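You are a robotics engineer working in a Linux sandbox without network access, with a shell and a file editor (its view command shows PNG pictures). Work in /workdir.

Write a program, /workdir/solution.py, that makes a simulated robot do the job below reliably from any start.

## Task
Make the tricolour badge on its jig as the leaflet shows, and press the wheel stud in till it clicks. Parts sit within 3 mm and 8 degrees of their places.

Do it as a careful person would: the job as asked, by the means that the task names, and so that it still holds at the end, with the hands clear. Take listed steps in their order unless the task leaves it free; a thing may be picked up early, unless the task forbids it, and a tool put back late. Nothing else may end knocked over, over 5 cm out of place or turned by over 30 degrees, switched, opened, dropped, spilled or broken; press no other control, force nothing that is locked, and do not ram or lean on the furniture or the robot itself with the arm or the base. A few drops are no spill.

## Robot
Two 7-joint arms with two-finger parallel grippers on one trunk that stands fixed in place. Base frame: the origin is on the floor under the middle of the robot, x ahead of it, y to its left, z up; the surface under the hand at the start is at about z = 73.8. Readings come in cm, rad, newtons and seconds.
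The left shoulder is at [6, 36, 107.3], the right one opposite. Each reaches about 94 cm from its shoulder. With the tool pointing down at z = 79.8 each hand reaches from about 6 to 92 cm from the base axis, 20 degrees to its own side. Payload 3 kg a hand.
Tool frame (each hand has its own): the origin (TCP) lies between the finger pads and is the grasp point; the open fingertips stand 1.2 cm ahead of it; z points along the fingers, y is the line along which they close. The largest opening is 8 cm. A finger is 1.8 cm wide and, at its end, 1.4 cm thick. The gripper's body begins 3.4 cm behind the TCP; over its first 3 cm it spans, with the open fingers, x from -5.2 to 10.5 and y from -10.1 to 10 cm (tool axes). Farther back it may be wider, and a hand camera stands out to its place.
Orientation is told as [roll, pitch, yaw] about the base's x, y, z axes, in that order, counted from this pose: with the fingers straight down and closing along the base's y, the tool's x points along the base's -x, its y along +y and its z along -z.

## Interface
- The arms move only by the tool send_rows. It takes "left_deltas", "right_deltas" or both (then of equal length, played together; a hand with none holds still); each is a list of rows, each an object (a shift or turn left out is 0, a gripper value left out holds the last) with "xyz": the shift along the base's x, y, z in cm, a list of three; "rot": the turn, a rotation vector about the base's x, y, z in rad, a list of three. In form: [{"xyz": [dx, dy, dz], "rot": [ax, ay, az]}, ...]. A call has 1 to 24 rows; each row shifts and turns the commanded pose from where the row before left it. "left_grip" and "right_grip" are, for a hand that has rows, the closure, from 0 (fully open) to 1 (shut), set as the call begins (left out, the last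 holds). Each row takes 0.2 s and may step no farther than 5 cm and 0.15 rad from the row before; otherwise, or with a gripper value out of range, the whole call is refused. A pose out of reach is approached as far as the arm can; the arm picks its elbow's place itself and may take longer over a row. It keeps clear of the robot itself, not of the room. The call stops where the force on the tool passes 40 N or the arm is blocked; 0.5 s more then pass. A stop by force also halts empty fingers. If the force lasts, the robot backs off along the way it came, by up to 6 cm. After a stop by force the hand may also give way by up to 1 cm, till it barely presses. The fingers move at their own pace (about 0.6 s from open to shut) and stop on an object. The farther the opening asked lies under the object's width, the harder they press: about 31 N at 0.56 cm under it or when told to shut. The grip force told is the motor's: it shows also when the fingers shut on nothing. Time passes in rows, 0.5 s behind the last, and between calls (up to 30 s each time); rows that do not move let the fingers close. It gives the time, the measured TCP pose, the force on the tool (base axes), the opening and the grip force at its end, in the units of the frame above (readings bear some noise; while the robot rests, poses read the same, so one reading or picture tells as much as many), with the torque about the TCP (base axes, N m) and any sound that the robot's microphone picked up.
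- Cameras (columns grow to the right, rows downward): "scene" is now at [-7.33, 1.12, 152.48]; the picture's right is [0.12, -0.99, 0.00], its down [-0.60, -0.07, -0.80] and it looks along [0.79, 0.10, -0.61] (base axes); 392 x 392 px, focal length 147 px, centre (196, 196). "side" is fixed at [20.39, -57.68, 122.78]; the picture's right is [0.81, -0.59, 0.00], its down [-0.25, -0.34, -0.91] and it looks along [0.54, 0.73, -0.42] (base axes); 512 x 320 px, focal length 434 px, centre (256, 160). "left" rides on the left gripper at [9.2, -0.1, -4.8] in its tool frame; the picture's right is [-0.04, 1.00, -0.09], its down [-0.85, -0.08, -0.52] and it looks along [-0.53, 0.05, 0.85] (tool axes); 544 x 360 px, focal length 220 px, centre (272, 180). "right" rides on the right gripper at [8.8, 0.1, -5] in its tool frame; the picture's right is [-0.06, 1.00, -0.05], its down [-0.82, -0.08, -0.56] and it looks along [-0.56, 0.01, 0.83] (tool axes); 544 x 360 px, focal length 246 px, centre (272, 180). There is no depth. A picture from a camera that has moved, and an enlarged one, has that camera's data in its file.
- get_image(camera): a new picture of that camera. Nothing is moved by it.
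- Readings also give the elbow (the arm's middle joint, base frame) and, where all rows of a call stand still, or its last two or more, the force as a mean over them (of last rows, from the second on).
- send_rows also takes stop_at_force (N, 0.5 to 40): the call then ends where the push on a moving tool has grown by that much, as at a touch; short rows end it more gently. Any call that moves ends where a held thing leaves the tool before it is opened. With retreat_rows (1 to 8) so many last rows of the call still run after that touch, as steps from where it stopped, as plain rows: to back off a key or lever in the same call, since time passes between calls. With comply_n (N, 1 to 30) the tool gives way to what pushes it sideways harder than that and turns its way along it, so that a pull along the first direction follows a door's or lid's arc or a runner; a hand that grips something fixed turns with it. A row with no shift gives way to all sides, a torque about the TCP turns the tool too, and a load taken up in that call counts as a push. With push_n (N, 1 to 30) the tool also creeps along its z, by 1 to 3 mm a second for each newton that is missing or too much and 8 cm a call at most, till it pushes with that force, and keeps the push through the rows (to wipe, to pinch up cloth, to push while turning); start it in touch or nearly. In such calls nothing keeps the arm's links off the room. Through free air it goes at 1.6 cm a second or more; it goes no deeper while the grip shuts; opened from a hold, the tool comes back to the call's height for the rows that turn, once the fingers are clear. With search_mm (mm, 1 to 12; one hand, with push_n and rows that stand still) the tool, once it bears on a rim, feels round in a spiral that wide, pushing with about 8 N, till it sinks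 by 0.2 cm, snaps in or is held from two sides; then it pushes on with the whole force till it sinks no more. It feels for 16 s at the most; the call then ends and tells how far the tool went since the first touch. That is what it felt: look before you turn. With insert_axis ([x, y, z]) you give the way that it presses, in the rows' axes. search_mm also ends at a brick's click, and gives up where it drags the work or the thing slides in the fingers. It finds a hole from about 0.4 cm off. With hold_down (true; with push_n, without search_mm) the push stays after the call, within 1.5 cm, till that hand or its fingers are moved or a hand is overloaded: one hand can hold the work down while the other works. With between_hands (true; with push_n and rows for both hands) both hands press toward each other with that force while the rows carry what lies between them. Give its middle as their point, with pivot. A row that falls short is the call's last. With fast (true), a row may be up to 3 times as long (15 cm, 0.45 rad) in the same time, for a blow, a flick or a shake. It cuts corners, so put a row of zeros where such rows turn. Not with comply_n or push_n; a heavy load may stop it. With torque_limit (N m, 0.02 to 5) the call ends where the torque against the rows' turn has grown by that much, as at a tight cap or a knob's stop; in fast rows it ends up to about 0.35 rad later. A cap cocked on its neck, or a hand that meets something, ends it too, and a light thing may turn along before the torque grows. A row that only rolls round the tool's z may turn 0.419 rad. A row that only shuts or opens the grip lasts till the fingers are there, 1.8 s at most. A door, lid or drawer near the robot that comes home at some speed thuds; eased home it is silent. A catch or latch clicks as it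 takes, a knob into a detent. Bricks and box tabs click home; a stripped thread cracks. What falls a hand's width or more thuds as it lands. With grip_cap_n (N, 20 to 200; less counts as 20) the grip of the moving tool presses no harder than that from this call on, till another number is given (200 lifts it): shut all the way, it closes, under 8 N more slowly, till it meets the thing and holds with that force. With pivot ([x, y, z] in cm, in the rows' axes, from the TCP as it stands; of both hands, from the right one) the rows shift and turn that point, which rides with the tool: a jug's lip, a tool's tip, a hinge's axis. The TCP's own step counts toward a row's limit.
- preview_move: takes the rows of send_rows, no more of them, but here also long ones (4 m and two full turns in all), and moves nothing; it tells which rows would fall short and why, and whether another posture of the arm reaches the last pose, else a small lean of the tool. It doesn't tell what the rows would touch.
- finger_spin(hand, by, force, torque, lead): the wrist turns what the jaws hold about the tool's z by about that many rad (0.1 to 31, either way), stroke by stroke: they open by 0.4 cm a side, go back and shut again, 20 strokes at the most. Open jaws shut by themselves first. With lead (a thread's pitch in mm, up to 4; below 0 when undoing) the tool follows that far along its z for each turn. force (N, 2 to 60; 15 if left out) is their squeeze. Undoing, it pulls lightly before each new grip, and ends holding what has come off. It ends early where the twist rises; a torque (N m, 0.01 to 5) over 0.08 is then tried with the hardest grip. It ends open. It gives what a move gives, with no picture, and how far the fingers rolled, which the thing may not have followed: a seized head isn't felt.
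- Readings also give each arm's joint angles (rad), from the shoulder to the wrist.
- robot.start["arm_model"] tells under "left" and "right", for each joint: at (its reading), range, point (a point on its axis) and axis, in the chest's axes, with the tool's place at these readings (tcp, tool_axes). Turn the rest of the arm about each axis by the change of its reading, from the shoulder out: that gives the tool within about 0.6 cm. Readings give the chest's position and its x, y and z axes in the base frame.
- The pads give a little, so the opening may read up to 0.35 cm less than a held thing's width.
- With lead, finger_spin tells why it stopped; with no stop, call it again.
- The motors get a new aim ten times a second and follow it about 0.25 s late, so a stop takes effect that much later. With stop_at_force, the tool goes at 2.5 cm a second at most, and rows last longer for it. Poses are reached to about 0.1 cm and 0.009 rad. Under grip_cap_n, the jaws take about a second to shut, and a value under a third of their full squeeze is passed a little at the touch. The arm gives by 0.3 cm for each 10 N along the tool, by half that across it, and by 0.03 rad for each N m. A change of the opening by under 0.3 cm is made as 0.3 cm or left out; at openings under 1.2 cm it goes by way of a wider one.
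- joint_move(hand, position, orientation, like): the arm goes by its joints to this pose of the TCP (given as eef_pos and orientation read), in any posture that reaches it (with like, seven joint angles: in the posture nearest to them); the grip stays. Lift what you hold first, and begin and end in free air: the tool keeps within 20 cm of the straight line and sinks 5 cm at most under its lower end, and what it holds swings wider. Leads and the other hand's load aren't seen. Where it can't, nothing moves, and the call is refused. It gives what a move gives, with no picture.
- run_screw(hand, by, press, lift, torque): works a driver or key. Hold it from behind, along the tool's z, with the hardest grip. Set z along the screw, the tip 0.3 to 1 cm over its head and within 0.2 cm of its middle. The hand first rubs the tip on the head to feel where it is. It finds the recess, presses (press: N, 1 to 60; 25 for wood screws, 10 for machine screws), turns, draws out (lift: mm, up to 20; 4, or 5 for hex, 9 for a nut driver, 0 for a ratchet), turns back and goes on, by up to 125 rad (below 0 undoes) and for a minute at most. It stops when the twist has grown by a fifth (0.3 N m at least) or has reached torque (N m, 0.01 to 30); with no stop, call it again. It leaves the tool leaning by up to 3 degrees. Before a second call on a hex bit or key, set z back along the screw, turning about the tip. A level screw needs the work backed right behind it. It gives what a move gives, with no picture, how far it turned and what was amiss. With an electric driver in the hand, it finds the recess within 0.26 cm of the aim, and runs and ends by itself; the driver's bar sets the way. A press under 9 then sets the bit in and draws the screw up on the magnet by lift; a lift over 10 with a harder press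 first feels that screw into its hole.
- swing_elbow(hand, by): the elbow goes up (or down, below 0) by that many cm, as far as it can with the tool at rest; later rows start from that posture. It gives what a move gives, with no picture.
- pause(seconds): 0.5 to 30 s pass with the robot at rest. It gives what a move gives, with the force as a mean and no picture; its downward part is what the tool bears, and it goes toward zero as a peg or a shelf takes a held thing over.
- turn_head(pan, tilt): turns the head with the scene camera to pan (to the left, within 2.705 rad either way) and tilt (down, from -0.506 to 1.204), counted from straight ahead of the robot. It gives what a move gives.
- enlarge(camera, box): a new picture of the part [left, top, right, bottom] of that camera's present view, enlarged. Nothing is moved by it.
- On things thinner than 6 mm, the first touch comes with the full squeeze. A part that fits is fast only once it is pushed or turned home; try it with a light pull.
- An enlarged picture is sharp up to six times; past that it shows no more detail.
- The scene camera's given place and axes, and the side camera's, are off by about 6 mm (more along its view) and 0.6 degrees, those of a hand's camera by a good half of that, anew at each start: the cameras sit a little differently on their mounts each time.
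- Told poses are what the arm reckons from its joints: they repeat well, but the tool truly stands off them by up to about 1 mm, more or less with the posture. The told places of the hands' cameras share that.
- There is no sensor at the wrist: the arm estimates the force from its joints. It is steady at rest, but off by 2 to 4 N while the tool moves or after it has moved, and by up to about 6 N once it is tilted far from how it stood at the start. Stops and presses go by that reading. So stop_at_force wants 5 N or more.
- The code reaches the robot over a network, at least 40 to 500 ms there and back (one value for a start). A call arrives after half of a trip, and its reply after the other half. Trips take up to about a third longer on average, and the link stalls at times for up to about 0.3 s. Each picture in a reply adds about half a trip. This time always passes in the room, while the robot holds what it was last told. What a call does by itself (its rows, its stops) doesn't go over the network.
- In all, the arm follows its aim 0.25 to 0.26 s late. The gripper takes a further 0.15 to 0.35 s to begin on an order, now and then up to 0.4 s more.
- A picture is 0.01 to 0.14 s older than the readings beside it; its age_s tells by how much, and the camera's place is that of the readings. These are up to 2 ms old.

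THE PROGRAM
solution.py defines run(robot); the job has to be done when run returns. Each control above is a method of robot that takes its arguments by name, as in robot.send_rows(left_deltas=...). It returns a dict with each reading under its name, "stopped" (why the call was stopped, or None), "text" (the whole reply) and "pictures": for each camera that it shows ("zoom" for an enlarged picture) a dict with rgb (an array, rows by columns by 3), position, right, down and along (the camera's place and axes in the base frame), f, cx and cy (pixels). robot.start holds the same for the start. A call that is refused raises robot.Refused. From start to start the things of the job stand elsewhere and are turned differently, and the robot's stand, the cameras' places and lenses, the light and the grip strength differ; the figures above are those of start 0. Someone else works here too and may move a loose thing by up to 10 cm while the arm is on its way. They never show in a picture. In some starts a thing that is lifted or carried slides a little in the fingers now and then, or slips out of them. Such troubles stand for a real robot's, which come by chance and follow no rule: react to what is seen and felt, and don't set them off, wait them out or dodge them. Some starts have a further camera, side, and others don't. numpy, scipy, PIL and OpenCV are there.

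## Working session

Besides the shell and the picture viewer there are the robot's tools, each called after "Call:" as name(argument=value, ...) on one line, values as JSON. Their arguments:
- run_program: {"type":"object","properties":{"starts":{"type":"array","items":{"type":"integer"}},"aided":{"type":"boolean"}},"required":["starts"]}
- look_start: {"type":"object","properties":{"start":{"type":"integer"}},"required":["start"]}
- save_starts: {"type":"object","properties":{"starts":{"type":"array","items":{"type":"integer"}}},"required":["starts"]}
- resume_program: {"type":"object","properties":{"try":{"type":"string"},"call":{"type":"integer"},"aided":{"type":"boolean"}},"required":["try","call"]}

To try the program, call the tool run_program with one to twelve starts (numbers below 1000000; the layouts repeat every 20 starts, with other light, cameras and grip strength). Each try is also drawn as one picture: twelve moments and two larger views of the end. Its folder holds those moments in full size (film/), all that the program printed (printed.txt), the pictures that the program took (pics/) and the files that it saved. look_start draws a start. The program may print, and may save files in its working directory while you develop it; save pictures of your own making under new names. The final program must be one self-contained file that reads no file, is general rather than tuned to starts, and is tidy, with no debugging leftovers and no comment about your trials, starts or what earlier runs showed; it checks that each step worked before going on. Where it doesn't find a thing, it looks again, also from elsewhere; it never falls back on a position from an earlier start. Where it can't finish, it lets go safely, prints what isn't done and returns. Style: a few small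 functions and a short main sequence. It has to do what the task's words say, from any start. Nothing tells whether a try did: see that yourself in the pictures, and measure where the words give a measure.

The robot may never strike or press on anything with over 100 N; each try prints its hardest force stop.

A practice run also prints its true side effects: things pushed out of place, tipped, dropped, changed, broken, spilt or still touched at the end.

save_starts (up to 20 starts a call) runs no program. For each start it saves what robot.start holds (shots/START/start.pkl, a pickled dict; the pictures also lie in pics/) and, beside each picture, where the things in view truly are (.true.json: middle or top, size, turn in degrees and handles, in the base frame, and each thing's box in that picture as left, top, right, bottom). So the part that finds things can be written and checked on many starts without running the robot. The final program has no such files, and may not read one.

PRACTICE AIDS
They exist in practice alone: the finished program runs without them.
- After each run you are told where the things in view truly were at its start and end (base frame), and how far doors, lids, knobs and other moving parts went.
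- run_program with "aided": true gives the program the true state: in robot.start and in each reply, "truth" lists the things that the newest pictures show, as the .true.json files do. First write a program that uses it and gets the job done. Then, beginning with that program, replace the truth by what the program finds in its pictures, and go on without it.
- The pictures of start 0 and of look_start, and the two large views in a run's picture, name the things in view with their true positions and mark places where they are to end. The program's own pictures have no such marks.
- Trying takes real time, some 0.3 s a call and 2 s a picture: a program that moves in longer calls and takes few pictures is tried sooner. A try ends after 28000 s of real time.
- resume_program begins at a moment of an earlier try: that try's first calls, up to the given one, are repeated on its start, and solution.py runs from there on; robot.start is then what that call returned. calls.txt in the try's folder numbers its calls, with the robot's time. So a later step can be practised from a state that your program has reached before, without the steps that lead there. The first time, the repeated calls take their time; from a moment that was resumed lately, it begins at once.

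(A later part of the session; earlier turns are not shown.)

```bash
cd /workdir; cat src/a_geometry.py src/b_shapes.py
```

```text
"""Builds the tricolour badge on its jig: back, tails, fans, rosettes, wheel stud.

Every thing has a mesh, whose pose is fitted to the pictures of the hand cameras: first by its
colour, then by its edges. Lengths are in cm, angles in rad, poses are 4 x 4 matrices.
"""
import itertools
from collections import namedtuple
from contextlib import suppress
from copy import copy
from functools import lru_cache

import cv2
import numpy as np
from numpy.lib.stride_tricks import sliding_window_view
from scipy.linalg import eigvalsh
from scipy.ndimage import gaussian_filter
from scipy.spatial.transform import Rotation

# ---------------------------------------------------------------- poses

DEG = np.pi / 180
UP = np.array([0.0, 0.0, 1.0])
DOWN = np.diag([-1.0, 1.0, -1.0, 1.0])

# How far a fit may shift a pose along x, y, z and turn it about them.
FREE = (1, 1, 1, 0.3, 0.3, 0.3)
LEVEL = (1, 1, 1, 0.002, 0.002, 0.3)
NEARLY_LEVEL = (1, 1, 1, 0.005, 0.005, 0.3)
SLIDING = (1, 1, 0.003, 0.002, 0.002, 0.1)
UNTURNED = (1, 1, 1, 0.003, 0.003, 0.003)


def pose(shift=(0, 0, 0), rotvec=(0, 0, 0)):
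    frame = np.eye(4)
    frame[:3, :3] = cv2.Rodrigues(np.array(rotvec, float))[0]
    frame[:3, 3] = shift
    return frame


def shifted(x=0.0, y=0.0, z=0.0):
    return pose((x, y, z))


def turned(x=0.0, y=0.0, z=0.0):
    return pose(rotvec=(x, y, z))


def raised(frame, height):
    return shifted(z=height) @ frame


def distance(a, b):
    return np.linalg.norm(a[:3, 3] - b[:3, 3])


def inverse(frame):
    return np.linalg.inv(frame)


def apply(frame, points):
    return np.asarray(points) @ frame[:3, :3].T + frame[:3, 3]


def unit(vectors):
    return vectors / (np.linalg.norm(vectors, axis=-1, keepdims=True) + 1e-12)


def wrap(angle):
    return (angle + np.pi) % (2 * np.pi) - np.pi


def nudged(frame, step):
    """The pose shifted by step[:3] and turned about its own origin by step[3:], in base axes."""
    result = pose(rotvec=step[3:]) @ frame
    result[:3, 3] = frame[:3, 3] + step[:3]
    return result


def step_between(start, goal):
    turn = Rotation.from_matrix(goal[:3, :3] @ start[:3, :3].T).as_rotvec()
    return np.r_[goal[:3, 3] - start[:3, 3], turn]


# ---------------------------------------------------------------- meshes
# A solid is an array of closed loops (loop, corner, xyz); neighbouring loops are joined by faces.


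def lathe(profile, sides=32):
    """Revolves (radius, height) pairs about z."""
    a = np.arange(sides) * 2 * np.pi / sides
    return np.array([np.c_[r * np.cos(a), r * np.sin(a), np.full(sides, z)] for r, z in profile])


def capped(*loops):
    loops = np.array(loops, float)
    first, last = (np.broadcast_to(loop.mean(0), loop.shape) for loop in loops[[0, -1]])
    return np.array([first, *loops, last])


def level(outline, z):
    return np.c_[outline, np.full(len(outline), z)]


def prism(outline, bottom, top):
    return capped(level(outline, bottom), level(outline, top))


def mirrored(half):
    return list(half) + [(x, -y) for x, y in half[::-1] if y]


def rectangle(x0, x1, y0, y1):
    return [(x0, y0), (x1, y0), (x1, y1), (x0, y1)]


def box(x0, x1, y0, y1, bottom, top):
    return prism(rectangle(x0, x1, y0, y1), bottom, top)


def slab(x0, x1, y0, y1, bottom, top, radius):
    """A box with rounded edges."""
    x, z = (radius - arc(radius, np.arange(4) * 30 * DEG)).T
    rings = [*zip(z, bottom + x), *zip(x, top - z)]
    return capped(*(level(rectangle(x0 + d, x1 - d, y0 + d, y1 - d), height) for d, height in rings))


def arc(radius, angles):
    return np.c_[radius * np.cos(angles), radius * np.sin(angles)]


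class Shape:
    """A rigid thing made of solids, with points sampled along their edges, and of covers, which only hide."""

    def __init__(self, solids, spacing=0.15, covers=()):
        self.solids, self.covers = list(solids), list(covers)
        self.vertices, quads, edges = connect(self.solids + self.covers)
        self.middle = (self.vertices.min(0) + self.vertices.max(0)) / 2
        self.radius = np.linalg.norm(self.vertices - self.middle, axis=1).max()
        corners = self.vertices[quads]
        normals = np.cross(corners[:, 2] - corners[:, 0], corners[:, 3] - corners[:, 1])
        real, normals = np.linalg.norm(normals, axis=1) > 1e-7, unit(normals)
        self.triangles = np.concatenate([corners[real][:, :3], corners[real][:, [0, 2, 3]]])

        edges = edges[edges[:, 0] < sum(solid.size for solid in self.solids) / 3]
        edges = edges[np.sort(np.unique(self.vertices[edges[:, :2]].mean(1).round(4), axis=0, return_index=True)[1])]
        length = np.linalg.norm(self.vertices[edges[:, 1]] - self.vertices[edges[:, 0]], axis=1)
        cosine = normals[edges[:, 2:]].prod(1).sum(1)
        counts = np.ceil(length / spacing).astype(int) * (real[edges[:, 2:]].all(1) & (cosine < 0.9995) & (length > 0.03))
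        share = np.concatenate([(np.arange(n) + 0.5) / n for n in counts if n])[:, None]
        start, end = self.vertices[edges[:, :2].repeat(counts, 0).T]
        faces = edges[:, 2:].repeat(counts, 0)
        self.points, self.tangents = start + share * (end - start), unit(end - start)
        self.sharp = cosine.repeat(counts) < 0.8
        widths = 2 * np.linalg.norm(np.cross(corners.mean(1)[faces] - start[:, None], self.tangents[:, None]), axis=2)
        self.faces = normals[faces] * widths[..., None]


def connect(solids):
    """The solids' vertices, their faces as four vertex numbers, and their edges as two vertex and two face numbers."""
    vertices, quads, edges = np.empty((0, 3)), np.empty((0, 4), int), []
    for solid in solids:
        v = len(vertices) + np.arange(solid.size // 3).reshape(solid.shape[:2])
        w, f = np.roll(v, -1, 1), v[:-1] - len(vertices) + len(quads)
        vertices = np.r_[vertices, solid.reshape(-1, 3)]
        quads = np.r_[quads, np.dstack([v[:-1], w[:-1], w[1:], v[1:]]).reshape(-1, 4)]
        edges += [np.dstack([v[1:-1], w[1:-1], f[:-1], f[1:]]), np.dstack([v[:-1], v[1:], f, np.roll(f, 1, 1)])]
    return vertices, quads, np.concatenate([table.reshape(-1, 4) for table in edges])


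# ---------------------------------------------------------------- the things of the job


def pleats(inner, outer, angles):
    heights = np.where(np.arange(len(angles)) % 2, 0.7, 0.1)
    return np.stack([np.c_[arc(radius, angles), heights] for radius in (inner, outer)], 1)


def rosette_shape(count, radius, hub, hole, foot):
    return Shape([
        pleats(hub, radius + 0.07, np.linspace(0, 2 * np.pi, 2 * count + 1)),
        lathe([(foot, 0), (radius, 0), (radius, 0.087), (hub, 0.087)], 48),
        lathe([(hub, 0.087), (hub, 0.7), (hole + 0.08, 0.7), (hole, 0.62), (hole, -0.55),
               (foot - 0.12, -0.55), (foot, -0.43), (foot, 0)], 24)], 0.2)


def fan_shape():
    share = np.linspace(-1, 1, 27)
    inner, outer = arc(1.33, 0.967 * share), arc(3.95, 1.02 * share)
    sheet = np.stack([level(inner, 0), level(outer, 0), level(outer, 0.09), level(inner, 0.09)], 1)
    eyelet = lathe([(0.458, 0.65), (0.458, 0.705), (0.27, 0.705), (0.27, 0)], 20) + [FAN_EYELET, 0, 0]
    return Shape([pleats(1.34, 4.01, 0.988 * share), capped(*sheet), eyelet], 0.2)


def tail_shape():
    outline = mirrored([*arc(0.58, np.arange(4) * 30 * DEG), (-0.37, 0.585), (-1.8, 1), (-10, 1), (-9, 0)])
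    eyelet = lathe([(0.27, 0.3), (0.53, 0.3), (0.53, 0.31), (0.27, 0.31), (0.27, 0.3), (0.53, 0.3)], 20)
    return Shape([prism(outline, 0, 0.3), eyelet], 0.1)


def back_shape():
    def pin(x, y, z, height):
        return lathe([(0, 0), (0.22, 0), (0.22, height - 0.11), (0.12, height), (0, height)], 12) + [x, y, z]

    bar = rectangle(0.75, 1.45, -1.8, 1.8)
    return Shape([
        lathe([(0.34, 0), (2.7, 0), (2.7, 0.69), (0.44, 0.69), (0.34, 0.6), (0.34, 0)], 48),
        prism(mirrored([(-1.5, 2.33), (-3.37, 2.58), (-3.97, 0.81)]), 0.003, 0.22),
        capped(level(rectangle(0.87, 1.33, -1.68, 1.68), -0.6), level(bar, -0.48), level(bar, 0)),
        *(pin(x, y, 0.69, 0.56) for x, y in arc(FAN_EYELET, FAN_TURNS)),
        *(pin(*seat[:3, 3], 0.46) for seat in TAIL_SEATS.values()),
        *(apply(turned(z=a + np.pi), box(1.56, 2.62, -0.03, 0.03, 0.69, 1.1)) for a in FAN_TURNS)])


def stud_shape():
    return Shape([lathe([(0.29, 0), (1.2, 0), (1.2, 0.7), (1.1, 0.8), (0, 0.8)]),
                  lathe([(0, -2.6), (0.17, -2.6), (0.29, -2.48), (0.29, 0)], 20),
                  lathe([(0.85, 0.8), (0.85, 0.805), (0, 0.805)])], 0.1)


def slotted_block(origin):
    outer, slot = rectangle(-3.57, 2.29, -2.25, 2.25), rectangle(0.68, 1.46, -1.85, 1.85)
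    return np.array([level(slot, -0.8), level(outer, -0.8), level(outer, 0), level(slot, 0), level(slot, -0.8)]) + origin


def jig_shape():
    steps = mirrored([(0.8, 1.5), (0.8, 1.22), (0.68, 1.1), (0.2, 1.1)])
    rest = capped(*[[(-0.4, y, -0.8), (0.4, y, -0.8), (0.4, y, z), (-0.4, y, z)] for z, y in steps])
    return Shape([slab(-15.15, 4.83, -6.8, 6.8, -JIG_HEIGHT, -0.79, 0.28), slotted_block(0),
                  *(apply(seat @ shifted(-7.5, 0, -0.235), rest) for seat in TAIL_SEATS.values())], 0.25)


def tail_board_shape():
    risers = [box(x - 0.37, x + 0.37, y - 0.7, y + 0.7, 0.9, 1.8) for x in (-1.4, -8.0) for y in (-4.8, 0, 4.8)]
    return Shape([slab(-10.75, 10.75, -7.5, 7.5, 0, 0.95, 0.15), slotted_block([7.2, 0, 1.75]), *risers], 0.3)


def rosette_board_shape():
    def tube(x, y, outer, inner, top):
        return lathe([(inner, 0.9), (outer, 0.9), (outer, top), (inner, top), (inner, 0.9)], 16) + [x, y, 0]

    holders = [tube(-6.2, -4.8, 1.7, 1.33, 1.88), tube(1.4, -4.8, 1.1, 0.73, 1.88), tube(7.6, -4.8, 0.8, 0.36, 3.7),
               *(tube(x, 4.8, 0.8, 0, 1.8) for x in (-7.2, -0.4, 6.4))]
    return Shape([slab(-10.75, 10.75, -9.5, 9.5, 0, 0.95, 0.15), *holders], 0.3)


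def fingers_shape(gap):
    pad = [(-0.9, -0.57), (0.9, -0.57), (0.9, 0.86), (0.66, 1.2), (-0.66, 1.2), (-0.9, 0.86)]
    link = capped(level(rectangle(-0.9, 0.9, 0.78, 1.44), -0.57),
                  *(level(rectangle(-1.05, 1.05, 1.76, 2.55), z) for z in (-2.23, -3.4)))
    finger = [prism(pad, 0, 0.95)[..., [0, 2, 1]], prism(pad, 0.95, 1.44)[..., [0, 2, 1]], link]
    return Shape([(solid + [0, gap / 2, 0]) * [1, side, 1] for side in (1, -1) for solid in finger], 0.1)


JIG_HEIGHT = 3.5
FAN_EYELET = 2.145
FAN_TURNS = np.array([0, 120, -120]) * DEG
TAIL_SEATS = {"green": pose((-2.94, -1.91, 0.22), (0, 0, 14 * DEG)),
              "white": pose((-3.44, 0, 0.22)),
              "orange": pose((-2.94, 1.91, 0.22), (0, 0, -14 * DEG))}


LEANS = (0, -10, 10, -20, 20, -27, 27, -33, 33, -39, 39, -45, 45)
UPRIGHT, NEVER = (-10, 20), (1, 0)  # ranges of leans
OVERTURNED = pose((0, 0, 0.7), (np.pi, 0, 0))

# A grip is the tool's pose in the part's frame, the width between the pads, how little it is liked,
# and whether it is fine enough to seat the part with; other grips only lay it down elsewhere.
Grip = namedtuple("Grip", "frame width cost fine")


def pinches(point, heading, width, cost=0.0, leans=LEANS, fine=UPRIGHT, depth=1.2):
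    """Grips with the pads, depth cm ahead of the TCP, on a point: from above or leaning, and either way round."""
    return [Grip(pose(point, (0, 0, (heading + half) * DEG)) @ DOWN @ turned(y=lean * DEG) @ shifted(z=-depth),
                 width, cost + abs(lean) / 20, fine[0] <= lean <= fine[1]) for lean in leans for half in (0, 180)]


def headings(step, start=0, end=360):
    return [turned(z=a * DEG) for a in np.arange(start, end, step)]


def tilts(*angles):
    """No tilt, and each of these angles in every direction."""
    rings = [arc(a * DEG, np.arange(0, 360, 60 / k) * DEG) for k, a in enumerate(angles, 1)]
    return [np.eye(4)] + [turned(x, y) for ring in rings for x, y in ring]


class Thing:
    """Something to be found. It lies with one of its turns and leans, its middle about level cm over the table."""

    def __init__(self, name, shape, look, turns, leans=(np.eye(4),), level=2.0, slack=LEVEL):
        self.name, self.shape, self.look, self.level, self.slack = name, shape, look, level, slack
        self.attitudes = [lean @ turn for lean in leans for turn in turns]
        self.outlines = turns[::1 + (len(turns) - 1) // 24]
        self.tumbled = []
        self.pose = None

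    def middle(self):
        return apply(self.pose, self.shape.middle)

    def spans(self, frame, margin=0.0):
        """Whether that pose lies over this thing or its margin."""
        if self.pose is None or frame is None:
            return False
        corners, point = self.shape.vertices, (inverse(self.pose) @ frame)[:3, 3]
        return ((corners.min(0) - margin < point) & (point < corners.max(0) + margin))[:2].all()


class Part(Thing):
    """A part of the badge. It belongs on any one of its seats, which are poses in its support's frame.

    It is let go at release, counted from the seat. Its anchor is the point that goes onto a pin or into a hole.
    Its host is the loose rosette, if any, that has the hole; once well in that, it goes onward cm farther.
    After a fall it may lie in one of its tumbled attitudes; on its face it is taken by one of its back grips.
    The fingertips aim to pass a thin part by its bite, unless they meet what it lies on.
    """

    def __init__(self, name, shape, look, turns, *leans, support, seats, grips, has_face=True, on_edge=(), pleated=False,
                 bite=0.0, anchor=(0, 0, 0), host=None, onward=0.0, rest=None, release=shifted(z=0.08)):
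        super().__init__(name, shape, look, turns, *leans, slack=FREE)
        sides = [np.eye(4), OVERTURNED][:1 + has_face]
        self.tumbled = [[lean @ turn @ side for lean in tilts(12, 24, 38) for turn in turns] for side in sides]
        self.tumbled[0] += [turn @ side for side in on_edge for turn in turns]
        self.back_grips = [Grip(side @ grip.frame, grip.width, grip.cost, False) for grip in grips for side in sides[1:]]
        self.support, self.seats, self.grips, self.pleated, self.bite = support, seats, grips, pleated, bite
        self.anchor, self.host, self.onward, self.rest, self.release = anchor, host, onward, rest, release
        self.tried = []

    def times_tried(self, tool):
        """How often the hand has set out for about that pose on account of this part."""
        return sum(distance(tool, other) < 3 and np.sum(tool[:3, :3] * other[:3, :3]) > 2.8 for other in self.tried)

    def apart(self, a, b):
        """How far two poses of the part are from each other, where it is most."""
        return np.linalg.norm(apply(a - b, self.shape.vertices), axis=1).max()


def back_part(jig):
    rim = [grip for z in (0.05, 0.3) for heading in (0, -12, 12)
           for grip in pinches((0, 0, z), heading, 5.36, 2 * z + abs(heading) / 20)]
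    pins = [grip for a in FAN_TURNS for grip in pinches((*arc(-1.07, a)[0], 0.85), a / DEG, 4.0, cost=2.5)]
    return Part("back", back_shape(), "black", headings(10), tilts(11, 22),
                support=jig, seats=[np.eye(4)], grips=rim + pins)


def tail_part(colour, back):
    grips = [grip for x in np.linspace(-9, -2.4, 7) for grip in pinches((x, 0, -0.15), 0, 2.0, abs(x + 5.7), fine=(-10, 10))]
    grips += [grip for heading in (0, -25, 25) for grip in pinches((0, 0, -0.15), heading, 1.3, 4, fine=NEVER)]
    return Part(colour + " tail", tail_shape(), colour, headings(3), support=back, seats=[TAIL_SEATS[colour]],
                grips=grips, bite=0.18, has_face=False, on_edge=[turned(x=a * DEG) for a in (-84, -68, -52, 52, 68, 84)],
                rest=apply(TAIL_SEATS[colour], (-7.5, 0, 0)), release=pose((0, 0, 0.08), (0, 6 * DEG, 0)))


def fan_part(back):
    grips = [grip for z in (0.12, 0.36) for a in (0, -13, 13, -26, 26)
             for grip in pinches((*arc(2.46, a * DEG)[0], z), 90 + a, 2.96, 2 * z + abs(a) / 15,
                                 fine=UPRIGHT if abs(a) < 20 else NEVER)]
    on_edge = [turned(x=tilt * DEG) @ turned(z=a * DEG) for tilt in (60, 90, 120) for a in (60, 90, 120, 270)]
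    return Part("fan", fan_shape(), "orange pleats", headings(3), tilts(14), support=back, grips=grips, on_edge=on_edge,
                seats=[pose((0, 0, 0.69), (0, 0, a)) for a in FAN_TURNS], pleated=True, anchor=(FAN_EYELET, 0, 0))


def rosette_part(name, shape, look, pleat_count, width, back, height, host=None):
    grips = [grip for z in (0.15, 0.35) for heading in range(0, 180, 15)
             for grip in pinches((0, 0, z), heading, width, 2 * z)]
    pitch = 360 / pleat_count
    return Part(name, shape, look, headings(pitch / 4, 0, pitch), tilts(8, 16, 24, 32), support=back,
                seats=[shifted(z=height) @ turn for turn in headings(pitch)], grips=grips, pleated=True, host=host)


def stud_part(back, rosette):
    """The stud is round, so its frame is always rolled to have y level; its fine grips close along y."""
    leans = (0, -20, -30, -40, -45, -50, -55, -70, -90, -110, -125, -140, 50, 70, 90, 110, 125, 140)
    across = [grip for depth in (0.6, 0.95) for grip in pinches((0, 0, 0.4), 0, 2.4, depth, leans, (-55, 0), depth)]
    askew = [Grip(shifted(z=z) @ turned(y=-70 * DEG) @ grip.frame, width, grip.cost, False)
             for heading, z, width in ((20, 0.4, 2.5), (35, 0.4, 2.6), (48, 0.4, 2.8), (70, -0.7, 3.7), (90, -0.8, 3.6))
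             for side in (1, -1) for grip in pinches((0, 0, 0), side * heading, width, 6 + heading / 45, depth=0.7)]
    lying = [turn @ turned(y=a * DEG) for a in (90, 70) for turn in headings(7.5)]
    stud = Part("wheel stud", stud_shape(), "navy", lying + [np.eye(4), DOWN],
                support=back, seats=[shifted(z=2.79) @ turn for turn in headings(10)], grips=across + askew,
                has_face=False, host=rosette, onward=1.65, release=shifted(z=0.3))
    stud.back_grips = [grip._replace(frame=DOWN @ grip.frame) for heading in range(0, 180, 15)
                       for grip in pinches((0, 0, 1.5), heading, 0.58, fine=NEVER)]
    return stud


def badge_layers(jig):
    """The parts in the leaflet's order, with those together that lie side by side."""
    back = back_part(jig)
    large = rosette_part("large rosette", rosette_shape(28, 2.73, 0.896, 0.694, 1.234), "white pleats",
                         28, 5.5, back, 1.39)
    small = rosette_part("small rosette", rosette_shape(20, 1.82, 0.543, 0.343, 0.645), "green",
                         20, 3.7, back, 2.09, large)
    return [[back], [tail_part(colour, back) for colour in TAIL_SEATS], [fan_part(back) for _ in FAN_TURNS],
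            [large], [small], [stud_part(back, small)]]
```

```bash
cd /workdir; cat src/c_vision.py; cat dev/debug.py dev/brief.py dev/sub.py
```

```text
# ---------------------------------------------------------------- pictures

CONFIRMED, FOUND, SURE = 0.27, 0.35, 0.48  # scores of a fit
ABOUT_LEVEL = np.cos(15 * DEG)
GAMMA = 2.2
NARROW = 2.5  # pixels: a narrower face shows no crease
BLOOM = 2.0  # pixels
MAP_CELL = 0.25
FAINT = 0.3  # the likeness of a pleated part's plain side, and of what lies on another part
HUES = {"white": (1, 1, 1), "green": (1, 3, 1), "orange": (6, 3, 1)}


class View:
    """A picture, its camera, and the (shape, pose) pairs that may stand in front of things."""

    def __init__(self, picture, correction=np.eye(4), blockers=()):
        self.rgb = np.asarray(picture["rgb"], np.float32)
        self.light = cv2.GaussianBlur(self.rgb ** GAMMA, (0, 0), 0.8)
        self.camera = camera_pose(picture) @ correction
        self.eye = self.camera[:3, 3]
        self.f = picture["f"]
        self.centre = np.array([picture["cx"], picture["cy"]]) - 0.5
        self.size = np.array(self.rgb.shape[1::-1])
        self.blockers = list(blockers)

    def behind(self, blockers):
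        """The same view with more in the way."""
        view = copy(self)
        view.blockers = self.blockers + blockers
        return view

    def project(self, points):
        local = (points - self.eye) @ self.camera[:3, :3]
        return self.centre + self.f * local[..., :2] / np.maximum(local[..., 2:], 0.1)

    def scale(self, point):
        """Pixels per cm at a point."""
        return self.f / max((point - self.eye) @ self.camera[:3, 2], 0.1)

    def contains(self, pixels, margin=3):
        return ((pixels > margin) & (pixels < self.size - 1 - margin)).all(-1)


def camera_pose(picture):
    frame = pose(picture["position"])
    axes = np.array([picture["right"], picture["down"], picture["along"]]).T
    frame[:3, :3] = Rotation.from_matrix(axes).as_matrix()
    return frame


def hidden(points, triangles, eye):
    """Which points lie behind one of the triangles, seen from the eye."""
    corners = triangles - eye
    sides = np.cross(corners, np.roll(corners, 1, 1))
    volume = (sides[:, 0] * corners[:, 1]).sum(1)
    sides = (sides[abs(volume) > 1e-6] / volume[abs(volume) > 1e-6, None, None]).astype(np.float32)
    rays = (points - eye - 0.03 * unit(points - eye)).astype(np.float32)
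    a, b, c = (rays @ sides[:, k].T for k in range(3))
    return ((a >= 0) & (b >= 0) & (c >= 0) & (a + b + c > 1)).any(1)


def visible_edges(shape, frame, view, most=3000):
    """Numbers of the shape's edge points that should show in the view."""
    eye = apply(inverse(frame), view.eye)
    world = apply(frame, shape.points)
    widths = np.einsum("nkj,nj->nk", shape.faces, unit(eye - shape.points)) * view.scale(world.mean(0))
    outline, crease = widths.prod(1) < 0, shape.sharp & (abs(widths).min(1) > NARROW)
    chosen = np.flatnonzero((outline | crease) & view.contains(view.project(world)))
    chosen = chosen[chosen * 0.618034 % 1 * len(chosen) < most]
    for other, place in view.blockers + [(shape, frame)]:
        chosen = chosen[~hidden(world[chosen], apply(place, other.triangles), view.eye)]
    return chosen


def match_edges(view, points, tangents, reach):
    """Searches across each edge point, up to reach cm, for a step in colour.

    Returns the pixels found, the directions searched, how clear and parallel each step is (0 to 1),
    and how much the brightness rises there (-1 to 1).
    """
    pixels = view.project(points)
    along = unit(view.project(points + 0.01 * tangents) - pixels)
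    across = along[:, ::-1] * [1, -1]
    span = max(reach * view.scale(points.mean(0)), 2.0)
    offsets = np.arange(-int(span) - 2, int(span) + 3)
    line = pixels[:, None] + offsets[:, None] * across[:, None]
    strips = np.array([cv2.remap(view.light, (line + k * along[:, None]).astype(np.float32), None,
                                 cv2.INTER_LINEAR, borderMode=cv2.BORDER_REPLICATE) for k in (-1.5, 0, 1.5)])
    profile = strips.mean(0)
    slope, step = (np.linalg.norm(p[:, 2:] - p[:, :-2], axis=2) / 2 for p in (profile, profile ** (1 / GAMMA)))
    drift = np.linalg.norm(strips[2] ** (1 / GAMMA) - strips[0] ** (1 / GAMMA), axis=2)[:, 2:-2] / 3
    before, peak, after, step = slope[:, :-2], slope[:, 1:-1], slope[:, 2:], step[:, 1:-1]
    where = offsets[2:-2] + (after - before) / np.maximum(2 * (2 * peak - before - after), 1e-6)
    contrast = np.where((peak >= before) & (peak > after), np.maximum(step - 1.0, 0), 0)
    weight = contrast / (contrast + 1.5) * np.cos(np.arctan2(drift, step)) ** 4
    best = np.argmax(np.sqrt(contrast) * np.exp(-(offsets[2:-2] / span) ** 2), 1)
    rise = np.tanh(np.log((profile[:, 4:].max(2) + 1) / (profile[:, :-4].max(2) + 1)))
    where, weight, rise = (table[np.arange(len(best)), best] for table in (where, weight, rise))
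    return pixels + np.where(weight > 0, where, span)[:, None] * across, across, weight, rise


def edge_equations(shape, frame, view, index, reach):
    """Per edge point: its misfit in cm, how that changes with the pose and with bloom, its weight, and its normal."""
    points = shape.points[index]
    found, across, weight, rise = match_edges(view, apply(frame, points), shape.tangents[index] @ frame[:3, :3].T, reach)

    def misfit(step):
        return ((view.project(apply(nudged(frame, step), points)) - found) * across).sum(1)

    error, scale = misfit(np.zeros(6)), view.scale(apply(frame, shape.middle))
    slopes = [(misfit(step) - error) / 1e-4 for step in 1e-4 * np.eye(6)]
    return error / scale, np.stack([*slopes, -rise], 1) / scale, weight, across


def fit_pose(shape, guess, view, reaches=(0.2, 0.15, 0.1, 0.06, 0.04, 0.04), slack=FREE):
    """Lays the shape on the edges in the view, allowing for bloom: bright areas look a little wider than they are.

    Also returns a score: the share of the edges that is really there, in the direction where it is least.
    """
    x, stiffness = np.zeros(7), 1 / np.square([*slack, BLOOM])
    pixel = 1 / view.scale(apply(guess, shape.middle))
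    for number, reach in enumerate(reaches):
        frame = nudged(guess, x[:6])
        if number % 3 == 0:
            index = visible_edges(shape, frame, view)
        if len(index) <= 10:
            return frame, 0.0
        error, jacobian, weight, across = edge_equations(shape, frame, view, index, reach)
        error += jacobian[:, 6] * x[6]
        for _ in range(6):
            trust = weight / (1 + (error / max(reach / 3, pixel / 2)) ** 2) / 0.1 ** 2
            normal = jacobian.T @ (trust[:, None] * jacobian) + np.diag(stiffness)
            step = -np.linalg.solve(normal, jacobian.T @ (trust * error) + stiffness * x)
            x, error = x + step, error + jacobian @ step
    support = weight * np.exp(-(error / max(0.03, pixel)) ** 2)
    return nudged(guess, x[:6]), eigvalsh(across.T * support @ across, across.T @ across + 4 * np.eye(2))[0]


def edge_field(view, shrink):
    """Per pixel of the shrunk picture: its edge's direction as a doubled angle, sized by its clearness."""
    small = cv2.resize(np.sqrt(view.rgb + 8), None, fx=shrink, fy=shrink, interpolation=cv2.INTER_AREA)
    slope = cv2.Sobel(small, -1, 1, 0) + 1j * cv2.Sobel(small, -1, 0, 1)
    field = (slope ** 2).sum(2) / ((abs(slope) ** 2).sum(2) + 12)
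    return gaussian_filter(field, 1.0).astype(np.complex64)


def rank_poses(shape, guesses, view, radius, grain):
    """Slides each guess up to radius cm across the view, in steps of grain, to where its edges agree best."""
    middle = apply(guesses[0], shape.middle)
    shrink, steps = 1 / (grain * view.scale(middle)), int(radius / grain)
    windows = sliding_window_view(np.pad(edge_field(view, shrink), (steps, steps + 1)), (2 * steps + 1,) * 2)
    ranked = []
    for guess in guesses:
        index = visible_edges(shape, guess, view, 400)
        points = apply(guess, shape.points[index])
        pixels = view.project(points)
        along = unit(view.project(points + 0.01 * shape.tangents[index] @ guess[:3, :3].T) - pixels) @ [1, 1j]
        columns, rows = ((pixels + 0.5) * shrink).astype(int).T
        votes = np.tensordot(-np.conj(along ** 2).astype(np.complex64), windows[rows, columns], 1).real / (len(index) + 10)
        down, right = np.unravel_index(votes.argmax(), votes.shape)
        ranked.append((votes.max(), pose(view.camera[:3, :2] @ [right - steps, down - steps] * grain) @ guess))
    return [frame for _, frame in sorted(ranked, key=lambda entry: -entry[0])]


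def best_pose(shape, guesses, view, radius, depth, slack=FREE):
    """The best fit, and its score, from guesses that may be off by radius across and by depth along the view."""
    middle = apply(guesses[0], shape.middle)
    ray, grain = unit(middle - view.eye), min(shape.radius / 45, 3.5 / view.scale(middle))
    fits = []
    for guess in rank_poses(shape, guesses, view, radius, grain)[:24]:
        deeper = [pose(k * ray) @ guess for k in depth * np.array([0, -1, -2 / 3, -1 / 3, 1 / 3, 2 / 3, 1])]
        start = rank_poses(shape, deeper, view, 5 * grain, grain)[0]
        fits.append(fit_pose(shape, start, view, np.geomspace(3 * grain, 0.04, 6), slack))
    starts = [frame for frame, _ in sorted(fits, key=score_of)[-3:]]
    starts += [pose(0.3 * ray) @ starts[-1], pose(-0.3 * ray) @ starts[-1], guesses[0]]
    return max((fit_pose(shape, start, view, slack=slack) for start in starts), key=score_of)


def follow(shape, guess, view, radius, *groups, slack=FREE, lying=True):
    """The shape's pose near the guess, turned like it or like an attitude from the groups; None if it isn't there.

    What is lying counts as level unless a tilt fits the picture clearly better. A weaker fit will do
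    for a shape that is just where it was expected.
    """
    frame, score = best_pose(shape, [guess], view, radius, radius, slack)
    for attitudes in groups:
        if score < SURE:
            guesses = [pose(apply(guess, shape.middle)) @ attitude @ pose(-shape.middle) for attitude in attitudes]
            frame, score = max((frame, score), best_pose(shape, guesses, view, radius, 1.3 * radius, slack), key=score_of)
    if lying and frame[2, 2] > ABOUT_LEVEL:
        flat, flat_score = fit_pose(shape, levelled(shape, frame), view, slack=LEVEL)
        if flat_score > 0.93 * score:
            frame, score = flat, max(score, flat_score)
    leeway = 0.6 if shape.radius > 10 else 0.3 if radius <= 1 else 0.0
    return frame if score > (CONFIRMED if distance(frame, guess) < leeway else FOUND) else None


def levelled(shape, frame):
    return pose(apply(frame, shape.middle), (0, 0, np.arctan2(frame[1, 0], frame[0, 0]))) @ pose(-shape.middle)


def score_of(fit):
    return fit[1]


def likeness(rgb, look):
    """How much each pixel has that look, from 0 to 1; rgb is counted in multiples of the table's colour."""
    def ramp(value, low, high):
        return np.clip((value - low) / (high - low), 0, 1)

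    r, g, b = np.moveaxis(rgb + 0.02, 2, 0)
    grey = ramp((rgb.min(2) + 0.02) / (rgb.max(2) + 0.02), 0.66, 0.8)
    ripple = abs(np.log(g) - gaussian_filter(np.log(g), 1.5))
    ripple = ramp(gaussian_filter(np.minimum(ripple, 0.12), 1.5), 0.015, 0.07)
    white, orange = grey * ramp(g, 1.0, 1.7), ramp(r / g, 1.45, 1.75) * ramp(r, 0.8, 1.6)
    return {"green": ramp(g / np.maximum(r, b), 1.2, 1.6),
            "navy": ramp(b / np.maximum(r, g), 1.15, 1.55),
            "teal": ramp(b / r, 1.3, 1.8),
            "walnut": ramp(r / g, 1.35, 1.55) * ramp(g, 1.2, 0.8),
            "wood": ramp(r / b, 1.2, 1.45) * ramp(r / g, 1.65, 1.45),
            "black": grey * ramp(g, 1.0, 0.55),
            "white": white,
            "orange": orange,
            "white pleats": np.maximum(grey * ripple * ramp(g, 0.4, 0.7), FAINT * white),
            "orange pleats": np.maximum(ramp(r / g, 1.5, 2.0) * ripple, FAINT * orange)}[look]


def paint(canvas, triangles, values):
    """Fills triangles, given in pixels, so that the highest value stays on top."""
    for k in np.argsort(values):
        cv2.fillConvexPoly(canvas, np.clip(16 * triangles[k], -1e6, 1e6).astype(np.int32), float(values[k]), shift=4)
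    return canvas


def silhouette(view, bodies):
    """The pixels that the (shape, pose) pairs cover, as ones."""
    canvas = np.zeros(view.rgb.shape[:2], np.float32)
    for shape, frame in bodies:
        paint(canvas, view.project(apply(frame, shape.triangles)), np.ones(len(shape.triangles)))
    return canvas


def has_its_hue(thing, frame, view):
    """Tells a part from its look-alikes of other colours."""
    inside = silhouette(view, [(thing.shape, frame)]) > silhouette(view, view.blockers)
    hue, seen = thing.look.split()[0], unit(view.rgb[inside]).sum(0)
    if hue == "navy":
        return likeness(view.rgb, hue)[inside].sum() > 0.2 * inside.sum()
    return hue not in HUES or hue == max(HUES, key=lambda name: unit(HUES[name]) @ seen)


def from_above(view, others, z):
    """Lays the view on the height z: the places, their colours against the table's, and which are in sight."""
    places = np.dstack(np.meshgrid(np.arange(25, 105, MAP_CELL), np.arange(-75, 75, MAP_CELL), z))
    pixels = view.project(places).astype(np.float32)
    sight = (1 - silhouette(view, view.blockers)) * np.maximum(1 - silhouette(view, others), FAINT)
    rgb = cv2.remap(view.rgb, pixels, None, cv2.INTER_LINEAR, borderMode=cv2.BORDER_REPLICATE)
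    sight = cv2.remap(cv2.erode(sight, np.ones((5, 5))), pixels, None, cv2.INTER_NEAREST)
    by_wood = gaussian_filter((rgb[..., 0] > 1.4 * rgb[..., 2]) * sight, 3 / MAP_CELL) > 0.1
    bare = by_wood & (sight > FAINT) & (rgb.min(2) > 0.77 * rgb.max(2))
    table = np.percentile(rgb[bare] if bare.sum() > 500 else view.rgb.reshape(-1, 3), 45, axis=0)
    return places, rgb / (table + 1), sight


def propose(thing, view, others, table, least):
    """Rough poses, the likeliest first, where a patch has the thing's look and outline."""
    places, rgb, sight = from_above(view, others, table + thing.level)
    like, scores = likeness(rgb, thing.look) * sight, []
    rim = int(max(thing.shape.radius / 4, 1) / MAP_CELL)
    half = int(thing.shape.radius / MAP_CELL) + rim + 1
    outlines = [turn @ pose(-thing.shape.middle) for turn in thing.outlines]
    for outline in outlines:
        corners = apply(outline, thing.shape.triangles)[..., :2] / MAP_CELL + half
        inside = paint(np.zeros((2 * half + 1,) * 2, np.float32), corners, np.ones(len(corners)))
        around = cv2.dilate(inside, np.ones((3, 3)), iterations=rim) - inside
        scores.append(cv2.filter2D(like, -1, inside / inside.sum() - around / around.sum(), borderType=cv2.BORDER_CONSTANT))
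    best, which = np.max(scores, 0), np.argmax(scores, 0)
    while best.max() > least:
        column, row = cv2.minMaxLoc(best)[3]
        yield pose(places[row, column]) @ outlines[which[row, column]]
        cv2.circle(best, (column, row), half - rim + 2, 0, -1)




# ---- development hooks
import pickle as _pk, time as _tm, traceback as _tb, sys as _sys
np.set_printoptions(suppress=True, linewidth=200, precision=2)
_S = dict(n=0, log=[], t0=_tm.time(), scores=[], truth={})
import builtins as _bi
def print(*a, **k):
    _bi.print(*a, **k, file=_S['out'])
    if a and str(a[0]).startswith(('Not done', 'The badge')): _bi.print(*a)
def _p(T):
    return f"{T[:3,3]} tilt {np.arccos(np.clip(abs(T[2,2]),0,1))/DEG:.1f}{'' if T[2,2]>0 else 'v'} yaw {np.arctan2(T[1,0],T[0,0])/DEG:.1f}"
def _wrap(name, after=None, before=None, owner=None):
    f = getattr(owner, name) if owner else globals()[name]
    def g(*a, **k):
        if before: before(*a, **k)
        r = f(*a, **k)
        if after: after(r, *a, **k)
        return r
    setattr(owner, name, g) if owner else globals().__setitem__(name, g)
_wrap('best_pose', lambda r, *a, **k: _S['scores'].append(r))
def _follow(r, shape, guess, view, *a, **k):
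    _S['n'] += 1; fits = _S['scores']; T = max(fits, key=score_of)[0] if r is None else r; b = _S['bench']
    name = next((t.name for t in [b.jig, *b.boards, *b.parts] if t.shape is shape), '?')
    who = [f.name for f in _tb.extract_stack() if f.name not in ('g', '_follow', 'measure', '<genexpr>')][-2:]
    print(f"  #{_S['n']:03d} {'/'.join(who)} {name}: {np.array([f[1] for f in fits])} {'NONE ' if r is None else ''}{_p(T)} d {step_between(guess, T)[:3]}")
    try: cv2.imwrite(f"o{_S['n']:03d}.jpg", overlay(view, [(shape, T)], s=1.5, crop=False)[..., ::-1])
    except Exception as e: print('overlay', e)
    _S['log'].append(dict(n=_S['n'], name=name, who=who, guess=guess, T=T, cam=view.camera, call=_S.get('pic'), look=_S.get('look'), arm=_S.get('arm'), scores=[f[1] for f in fits], args=a[:1], tool=view.blockers[0][1], gap=_S.get('gap'),
                          extra=[(next((t.name for t in b.parts if t.shape is s), '?'), f) for s, f in view.blockers[1:]], on_jig=[('jig', None)] + [(p.name, inverse(b.jig.pose) @ p.pose) for p in b.joined]))
_wrap('follow', _follow, lambda *a, **k: _S['scores'].clear())
def _send(r, arm, rows, **k):
    d = arm.reading; h = arm.name
    snd = [l for l in d['text'].split('\n') if any(w in l.lower() for w in ('sound', 'click', 'thud', 'heard'))]
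    if r or k or snd: print(f"     [{_S['calls']}] t={d['time']} {h} {len(rows)} rows {k} -> {np.array(d[h+'_eef_pos'])} F {d[h+'_ft_force']} gap {arm.gap} {'STOP '+r[:110] if r else ''} {snd or ''}")
_wrap('send', _send, owner=Arm)
_wrap('look', lambda r, arm, *a, **k: _S.update(gap=arm.gap, pic=_S['calls'], look=_S.get('look', 0)+1, arm=arm.name), owner=Arm)
_wrap('feel', lambda r, arm, goal, *a, **k: print('     feel error', step_between(goal, arm.tool)*[1,1,1,57,57,57]), owner=Arm)
_wrap('calibrate', lambda r, arm, *a: print('calibrated', arm.name, round(_S['scores'][-1][1], 2), arm.correction[:3, 3]), owner=Arm)
_wrap('__init__', lambda r, b, *a: _S.update(bench=b), owner=Bench)
def _plan(r, bench, part, goals, *a):
    if r: print(f"PLAN [{_S['calls']}] {'OVERTURN ' * any(r.grip is g for g in part.back_grips)}{part.name} {r.arm.name} cost {r.cost:.2f} grip {r.grip.frame[:3,3]} w {r.grip.width} c {r.grip.cost:.2f} pick {r.arm.coordinates(part.pose @ r.grip.frame)} place {r.arm.coordinates(r.goal @ r.grip.frame)} real {_tm.time()-_S['t0']:.0f}")
    else: print('PLAN none', part.name)
_wrap('first_reachable', _plan)
def _seat(r, bench, part):
    seat = min(bench.seats(part), key=lambda s: part.apart(s, part.pose))
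    if distance(seat, part.pose) < 3: print(f"SEAT {part.name} {r} {apply(inverse(seat) @ part.pose, part.anchor) - part.anchor} {step_between(seat, part.pose)[3:]/DEG}")
_wrap('on_seat', _seat)
def _sight(r, bench, part, side):
    if side > 0:
        q = _S['sight']; print('TRI', part.name, np.linalg.solve(q[0] + r[0], q[1] + r[1]), (q[2] + r[2]) / 2 / DEG)
    _S['sight'] = r
_wrap('sighting', _sight)
def _chk(r, bench, arm, view, part):
    seat = bench.nearest_seat(part); print(f"     rel {apply(inverse(bench.jig.pose) @ part.pose - inverse(bench.jig.pose) @ seat, part.anchor)} {step_between(seat, part.pose)[3:]/DEG} {(part.host.pose - part.support.pose)[:3, 3] if part.host else ''}")
_wrap('check_jig', _chk)
_wrap('check_back', lambda r, b, v: print('     back', _p(inverse(b.jig.pose) @ b.back.pose)))
_wrap('has_its_hue', lambda r, *a: r or print('     wrong hue'))
_wrap('drag', before=lambda b, p: print('PLAN [%d] DRAG %s cost 0' % (_S['calls'], p.name)))
_wrap('press', lambda r, *a: print('PRESS', r))
_wrap('leaflet_in', lambda r, *a: print('leaflet', [_p(f) for s, f in r]))
class _Robot:
    def __init__(s, r): s._r = r; _S['calls'] = 0
    def __getattr__(s, n):
        f = getattr(s._r, n)
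        if n in ('start', 'Refused'): return f
        def g(**k):
            _S['calls'] += 1; r = f(**k)
            if n == 'joint_move': print('     joint_move', r['time'], r[k['hand']+'_joint angles'], r['stopped'])
            if n == 'preview_move' and 'fall short' in r['text']: print('     preview', r['text'][:200])
            return r
        return g
_run = run
def run(robot):
    robot = _Robot(robot); _S['out'] = open('log.txt', 'w', buffering=1)
    try: _run(robot)
    except Exception: _tb.print_exc(file=_S['out']); raise
    finally: _pk.dump(_S['log'], open('log.pkl', 'wb'))
    b = _S['bench']; print('real', round(_tm.time()-_S['t0']), 'cpu', round(_tm.process_time()))
    if b.jig.pose is not None:
        h = b.relief().heights; cv2.imwrite('relief.png', np.clip((h - b.table)*45, 0, 255).astype('u1').T[::-1, ::-1])
import sys, re, glob
# one line per step
for d in sorted(glob.glob(f'/workdir/runs/{sys.argv[1]}*')):
    print('==', d.split('/')[-1]); out = []; line = ''; js = hs = ''
    for l in open((glob.glob(d+'/log.txt') or [d+'/printed.txt'])[0]):
        l = re.sub(' +', ' ', l.strip()).replace('[ ', '[')
        m = re.match(r'#(\d+) (\S+) ([a-z ?]+): \[([^]]*)\] (NONE)?', l)
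        if l.startswith('PLAN'):
            out.append(line); p = re.match(r'PLAN (\[\d+\] .*?) cost (\S+)', l); line = f'{p[1]} c{p[2]}' if p else l
        elif m:
            s = max(map(float, m[4].split())); last = m[2]
            if m[5]: line += f' #{int(m[1])}NONE({m[3]} {s})' if 'survey' not in m[2] or s > .33 else ''
            elif 'check_jig' in m[2]: js = f'{s}{hs}' if m[3] == 'jig' else f'h{s}'; hs = '' if m[3] == 'jig' else js
            else:
                who = m[2]
                if 'pick' in who or 'find' in who or s < .45: line += f' #{int(m[1])}:{s}'
        elif l.startswith('rel'):
            v = [float(x) for x in re.findall(r'-?\d+\.\d*', l)]
            if 'sighting' not in who and (v[2] < .75 or 'stud' in line and v[2] < 3 or 'on_seat' in who): line += f" {'S' if 'on_seat' in who else 'i'}({v[0]:.2f},{v[1]:.2f},{v[2]:.2f}|{(v[3]**2+v[4]**2)**.5:.0f},{v[5]:.0f}|j{js})".replace('0.', '.')
        elif l.startswith('TRI'):
            v = [float(x) for x in re.findall(r'-?\d+\.\d*', l)]
            line += f" S({(v[0]**2+v[1]**2)**.5:.2f},{v[2]:.2f}|{(v[3]**2+v[4]**2)**.5:.0f},{v[5]:.0f}|j{js})".replace('0.', '.')
        elif l.startswith('SEAT'): line += ' OK' if 'True' in l else ' NOTSEATED'
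        elif l.startswith('feel error'): pass
        elif 'STOP' in l or 'sound' in l or 'click' in l or 'thud' in l or 'heard' in l:
            if l[0] == '[': line += ' ' + l.split()[0] + (re.search(r'F [^]]*]', l)[0] if 'heard' in l else '') + ('stop' if 'as was asked' in l else re.sub(r'.*hand\): ', '', l)[:50] if 'STOP' in l else '') + (l[l.rfind("['"):] if "']" in l else '')
            else: out.append(line); line = l
        elif re.match(r'(back|fan|\w+ (tail|rosette|stud)): ', l): line += ' !! ' + l.split(': ')[-1][:40]
        elif l.startswith(('Not done', 'The badge', 'real', 'Traceback', 'File')) or 'Error' in l: out.append(line); line = l
        elif l.startswith('PRESS'): line += ' ' + l
        elif l.startswith('joint_move'): line += ' jm'
        elif l.startswith('preview'): line += ' pv'
        elif l.startswith('calibrated'): line += ' cal' + l.split()[2]
    out.append(line)
    if len(sys.argv) > 2: out = [o for o in out if re.search(sys.argv[2] if sys.argv[2] != '-' else r'NONE|NOTSEAT|!!|i\(.*i\(|real|Error|stop|j\.3|PRESS F', o)]
    seen = {}
    for o in out:
        k = re.sub(r'[-\d.]+', '', o); seen[k] = seen.get(k, 0) + 1
        if seen[k] == 1 or '!!' not in o and 'none' not in o: print(o[:330])
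    rep = [n for k, n in seen.items() if n > 1 and '!!' in k]
    if rep: print('repeats', rep)
def sub(p, *pairs):
    s=open(p).read()
    for a,b in pairs:
        assert s.count(a)==1, (p, a, s.count(a))
        s=s.replace(a,b)
    open(p,'w').write(s)
def cut(p, a, b, new):
    s=open(p).read(); i=s.index(a); j=s.index(b, i) if b else len(s)
    open(p,'w').write(s[:i]+new+s[j:])
```

```bash
cd /workdir; for r in 018 019 020 023 024; do python dev/brief.py $r 'left the|held thing' | cut -c1-110; done | awk '/^==/{h=$2;next}{print h, $0}'; grep -h "PLAN.* back " runs/02[34]*/log.txt | awk '{for(i=1;i<=NF;i++) if($i=="w") print $(i+1)}' | sort | uniq -c
```

```text
018_start34 [72] green tail left c2.58 #36:0.6 [78]the held thing left the tool; the commanded pose i !! the fingers didn'
018_start37 [53] green tail left c0.17 #25:0.73 [59]the held thing left the tool; the commanded pose i !! the fingers didn
023_start41 [358] wheel stud right c4.75 #147:0.66 [368]the held thing left the tool; the commanded pose i !! the held thi
023_start47 [34] back left c3.35 #16:0.53 [43]the held thing left the tool; the commanded pose i !! the held thing left th
023_start48 [323] wheel stud right c13.31 #147:0.6 [333]the held thing left the tool; the commanded pose i !! the held thi
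024_start51 [31] back left c3.88 #14:0.54 [41]the held thing left the tool; the commanded pose i !! the held thing left th
024_start51 [241] orange tail left c0.18 #74:0.64 [252]the held thing left the tool; the commanded pose i !! the held thin
024_start52 [206] fan left c0.77 #89:0.65 [217]the held thing left the tool; the commanded pose i !! the held thing left t
024_start54 [118] orange tail right c0.80 #48:0.74 [129]the held thing left the tool; the commanded pose i !! the held thi
024_start55 [37] back left c5.95 #17:0.54 [49]the held thing left the tool; the commanded pose i !! the held thing left th
024_start59 [333] wheel stud right c3.96 #143:0.73 [345]F [-2.2, -2.6, -2.2]the held thing left the tool; the commanded po
     11 4.0
     17 5.36
```

```bash
cd /workdir; for d in 023_start47 024_start51 024_start55; do grep -A12 -m1 "PLAN.* back " runs/$d/log.txt | cut -c1-220; echo; done; sed -n 36,44p runs/023_start47/calls.txt | cut -c1-200; grep -il slip runs/023_start47/*.txt; ls runs/023_start47 | grep -v '^o'
```

```text
PLAN [34] back left cost 3.35 grip [ 0.53 -0.93  2.05] w 4.0 c 2.50 pick [73.12 25.33 77.15 -0.02  0.16  2.2 ] place [68.73 -1.63 79.33  0.   -0.   -1.14] real 99
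     [36] t=60.9 left 1 rows {'grip_cap_n': 20, 'left_grip': 0.375} -> [73.24 25.29 82.19] F [0.5, -0.3, -1.4] gap 4.9  
  #016 move_part/pick back: [0.53] [73.51 24.25 75.09] tilt 9.0 yaw -174.0 d [ 0.09 -0.18  0.06]
     [39] t=65.9 left 12 rows {'stop_at_force': 8} -> [73.32 25.13 77.89] F [-0.4, 0.1, 0.3] gap 4.9  
     feel error [ 0.05 -0.09 -0.    0.26 -0.13  0.24]
     [40] t=68.9 left 11 rows {'stop_at_force': 8} -> [73.19 25.13 77.26] F [-0.1, 0.3, -0.2] gap 4.9  
     feel error [-0.02 -0.03  0.06 -0.07  0.34 -0.11]
     [41] t=70.5 left 1 rows {'grip_cap_n': 20, 'left_grip': 1.0} -> [73.19 25.13 77.22] F [-0.1, -0.3, -1.4] gap 4.08  
     [43] t=73.7 left 24 rows {} -> [72.81 22.03 81.22] F [0.6, 0.9, -0.4] gap 2.88 STOP stopped in row 6 (left hand): the held thing left the tool; the commanded pose is now the measured one 
back: stopped in row 6 (left hand): the held thing left the tool; the commanded pose is now the measured one
     [44] t=74.7 left 1 rows {'grip_cap_n': 20, 'left_grip': 1.0} -> [72.8  22.03 81.22] F [0.9, 1.6, -1.1] gap 0.96  
     [46] t=81.3 left 7 rows {'stop_at_force': 8} -> [43.19 -0.   77.34] F [-0.8, -0.3, 0.2] gap 0.0  
     feel error [ 0.08  0.02 -0.03 -0.17  0.17  0.  ]

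PLAN [31] back left cost 3.88 grip [ 0.74 -1.28  1.98] w 4.0 c 3.50 pick [81.84 25.34 76.7   0.09 -0.04  0.42] place [48.12 -1.83 76.11  0.3  -0.17  1.05] real 61
     [33] t=46.5 left 1 rows {'grip_cap_n': 20, 'left_grip': 0.375} -> [81.93 25.2  81.58] F [-0.6, -0.9, 0.7] gap 5.02  
  #014 move_part/pick back: [0.54] [82.71 25.87 74.35] tilt 16.2 yaw -94.4 d [ 0.12  0.02 -0.05]
     [36] t=51.2 left 12 rows {'stop_at_force': 8} -> [81.9  25.4  77.24] F [0.9, -1.9, 0.1] gap 5.02  
     feel error [-0.09  0.11 -0.1   0.04  0.04  0.03]
     [40] t=56.8 left 1 rows {'grip_cap_n': 20, 'left_grip': 1.0} -> [81.94 25.42 76.7 ] F [-0.9, -0.2, 3.0] gap 4.06  
     [41] t=58.3 left 3 rows {} -> [81.94 25.27 78.17] F [0.2, -0.2, 0.9] gap 3.56 STOP stopped in row 3 (left hand): the held thing left the tool; the commanded pose is now the measured one 
back: stopped in row 3 (left hand): the held thing left the tool; the commanded pose is now the measured one
     [42] t=59.2 left 1 rows {'grip_cap_n': 20, 'left_grip': 1.0} -> [81.95 25.26 78.17] F [0.4, -0.5, 1.0] gap 0.53  
     [44] t=66.7 left 7 rows {'stop_at_force': 8} -> [48.5   0.01 78.23] F [-0.2, -0.5, 0.7] gap 0.0  
     feel error [-0.01  0.05  0.06  0.4  -0.   -0.23]
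     [48] t=72.2 left 1 rows {'grip_cap_n': 20, 'left_grip': 0.925} -> [48.5   0.07 77.46] F [0.6, -0.7, 0.8] gap 0.59  
  #015 look_afresh/find jig: [0.7] [73.67  5.37 76.92] tilt 0.0 yaw -3.8 d [-0.02 -0.03 -0.01]

PLAN [32] back left cost 4.72 grip [0.43 0.75 2.03] w 4.0 c 3.00 pick [83.26 19.36 76.58 -0.25 -0.05 -0.96] place [77.68  3.91 79.58  0.14 -0.1   0.95] real 69
     [34] t=46.4 left 1 rows {'grip_cap_n': 20, 'left_grip': 0.375} -> [83.25 19.42 81.48] F [1.1, 0.0, -2.1] gap 5.0  
  #016 move_part/pick back: [0.51] [82.73 19.79 74.58] tilt 6.7 yaw -115.4 d [ 0.07 -0.06  0.07]
     preview left hand would fall short: row 6, 7, 8 (row 6: joint 7 at its end (1 is at the shoulder); short by 0.4 cm and 0.035 rad; another posture of the arm reaches the last pose)
PLAN [37] back left cost 5.95 grip [0.33 0.57 1.98] w 4.0 c 3.50 pick [83.21 19.46 76.58 -0.39 -0.15  2.19] place [77.56  3.75 79.53  0.28 -0.2  -2.2 ] real 74
     [39] t=53.7 left 1 rows {'grip_cap_n': 20, 'left_grip': 0.375} -> [83.26 19.4  81.53] F [-0.3, -0.2, -0.4] gap 5.0  
  #017 move_part/pick back: [0.54] [82.83 19.82 74.61] tilt 6.4 yaw -115.6 d [0.1  0.03 0.03]
     [42] t=58.2 left 12 rows {'stop_at_force': 8} -> [83.42 19.5  77.29] F [1.4, 0.3, 0.1] gap 5.0  
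     feel error [ 0.09 -0.03 -0.02  0.13  0.04 -0.17]
     [46] t=64.1 left 1 rows {'grip_cap_n': 20, 'left_grip': 1.0} -> [83.29 19.54 76.81] F [-1.9, -0.7, 8.0] gap 4.07  
     [49] t=73.0 left 16 rows {} -> [78.74  7.23 82.04] F [1.6, 1.5, 1.6] gap 2.93 STOP stopped in row 8 (left hand): the held thing left the tool; the commanded pose is now the measured one 
back: stopped in row 8 (left hand): the held thing left the tool; the commanded pose is now the measured one
     [50] t=73.8 left 1 rows {'grip_cap_n': 20, 'left_grip': 1.0} -> [78.76  7.23 82.06] F [2.4, 0.1, 2.0] gap 0.59  

36 60.9 s send_rows
37 61.2 s enlarge
38 62.7 s send_rows
39 65.9 s send_rows
40 68.9 s send_rows
41 70.5 s send_rows
42 71.9 s send_rows
43 73.7 s send_rows
44 74.7 s send_rows
calls.txt
film
film.png
log.pkl
log.txt
pics
printed.txt
relief.png
solution.py
```

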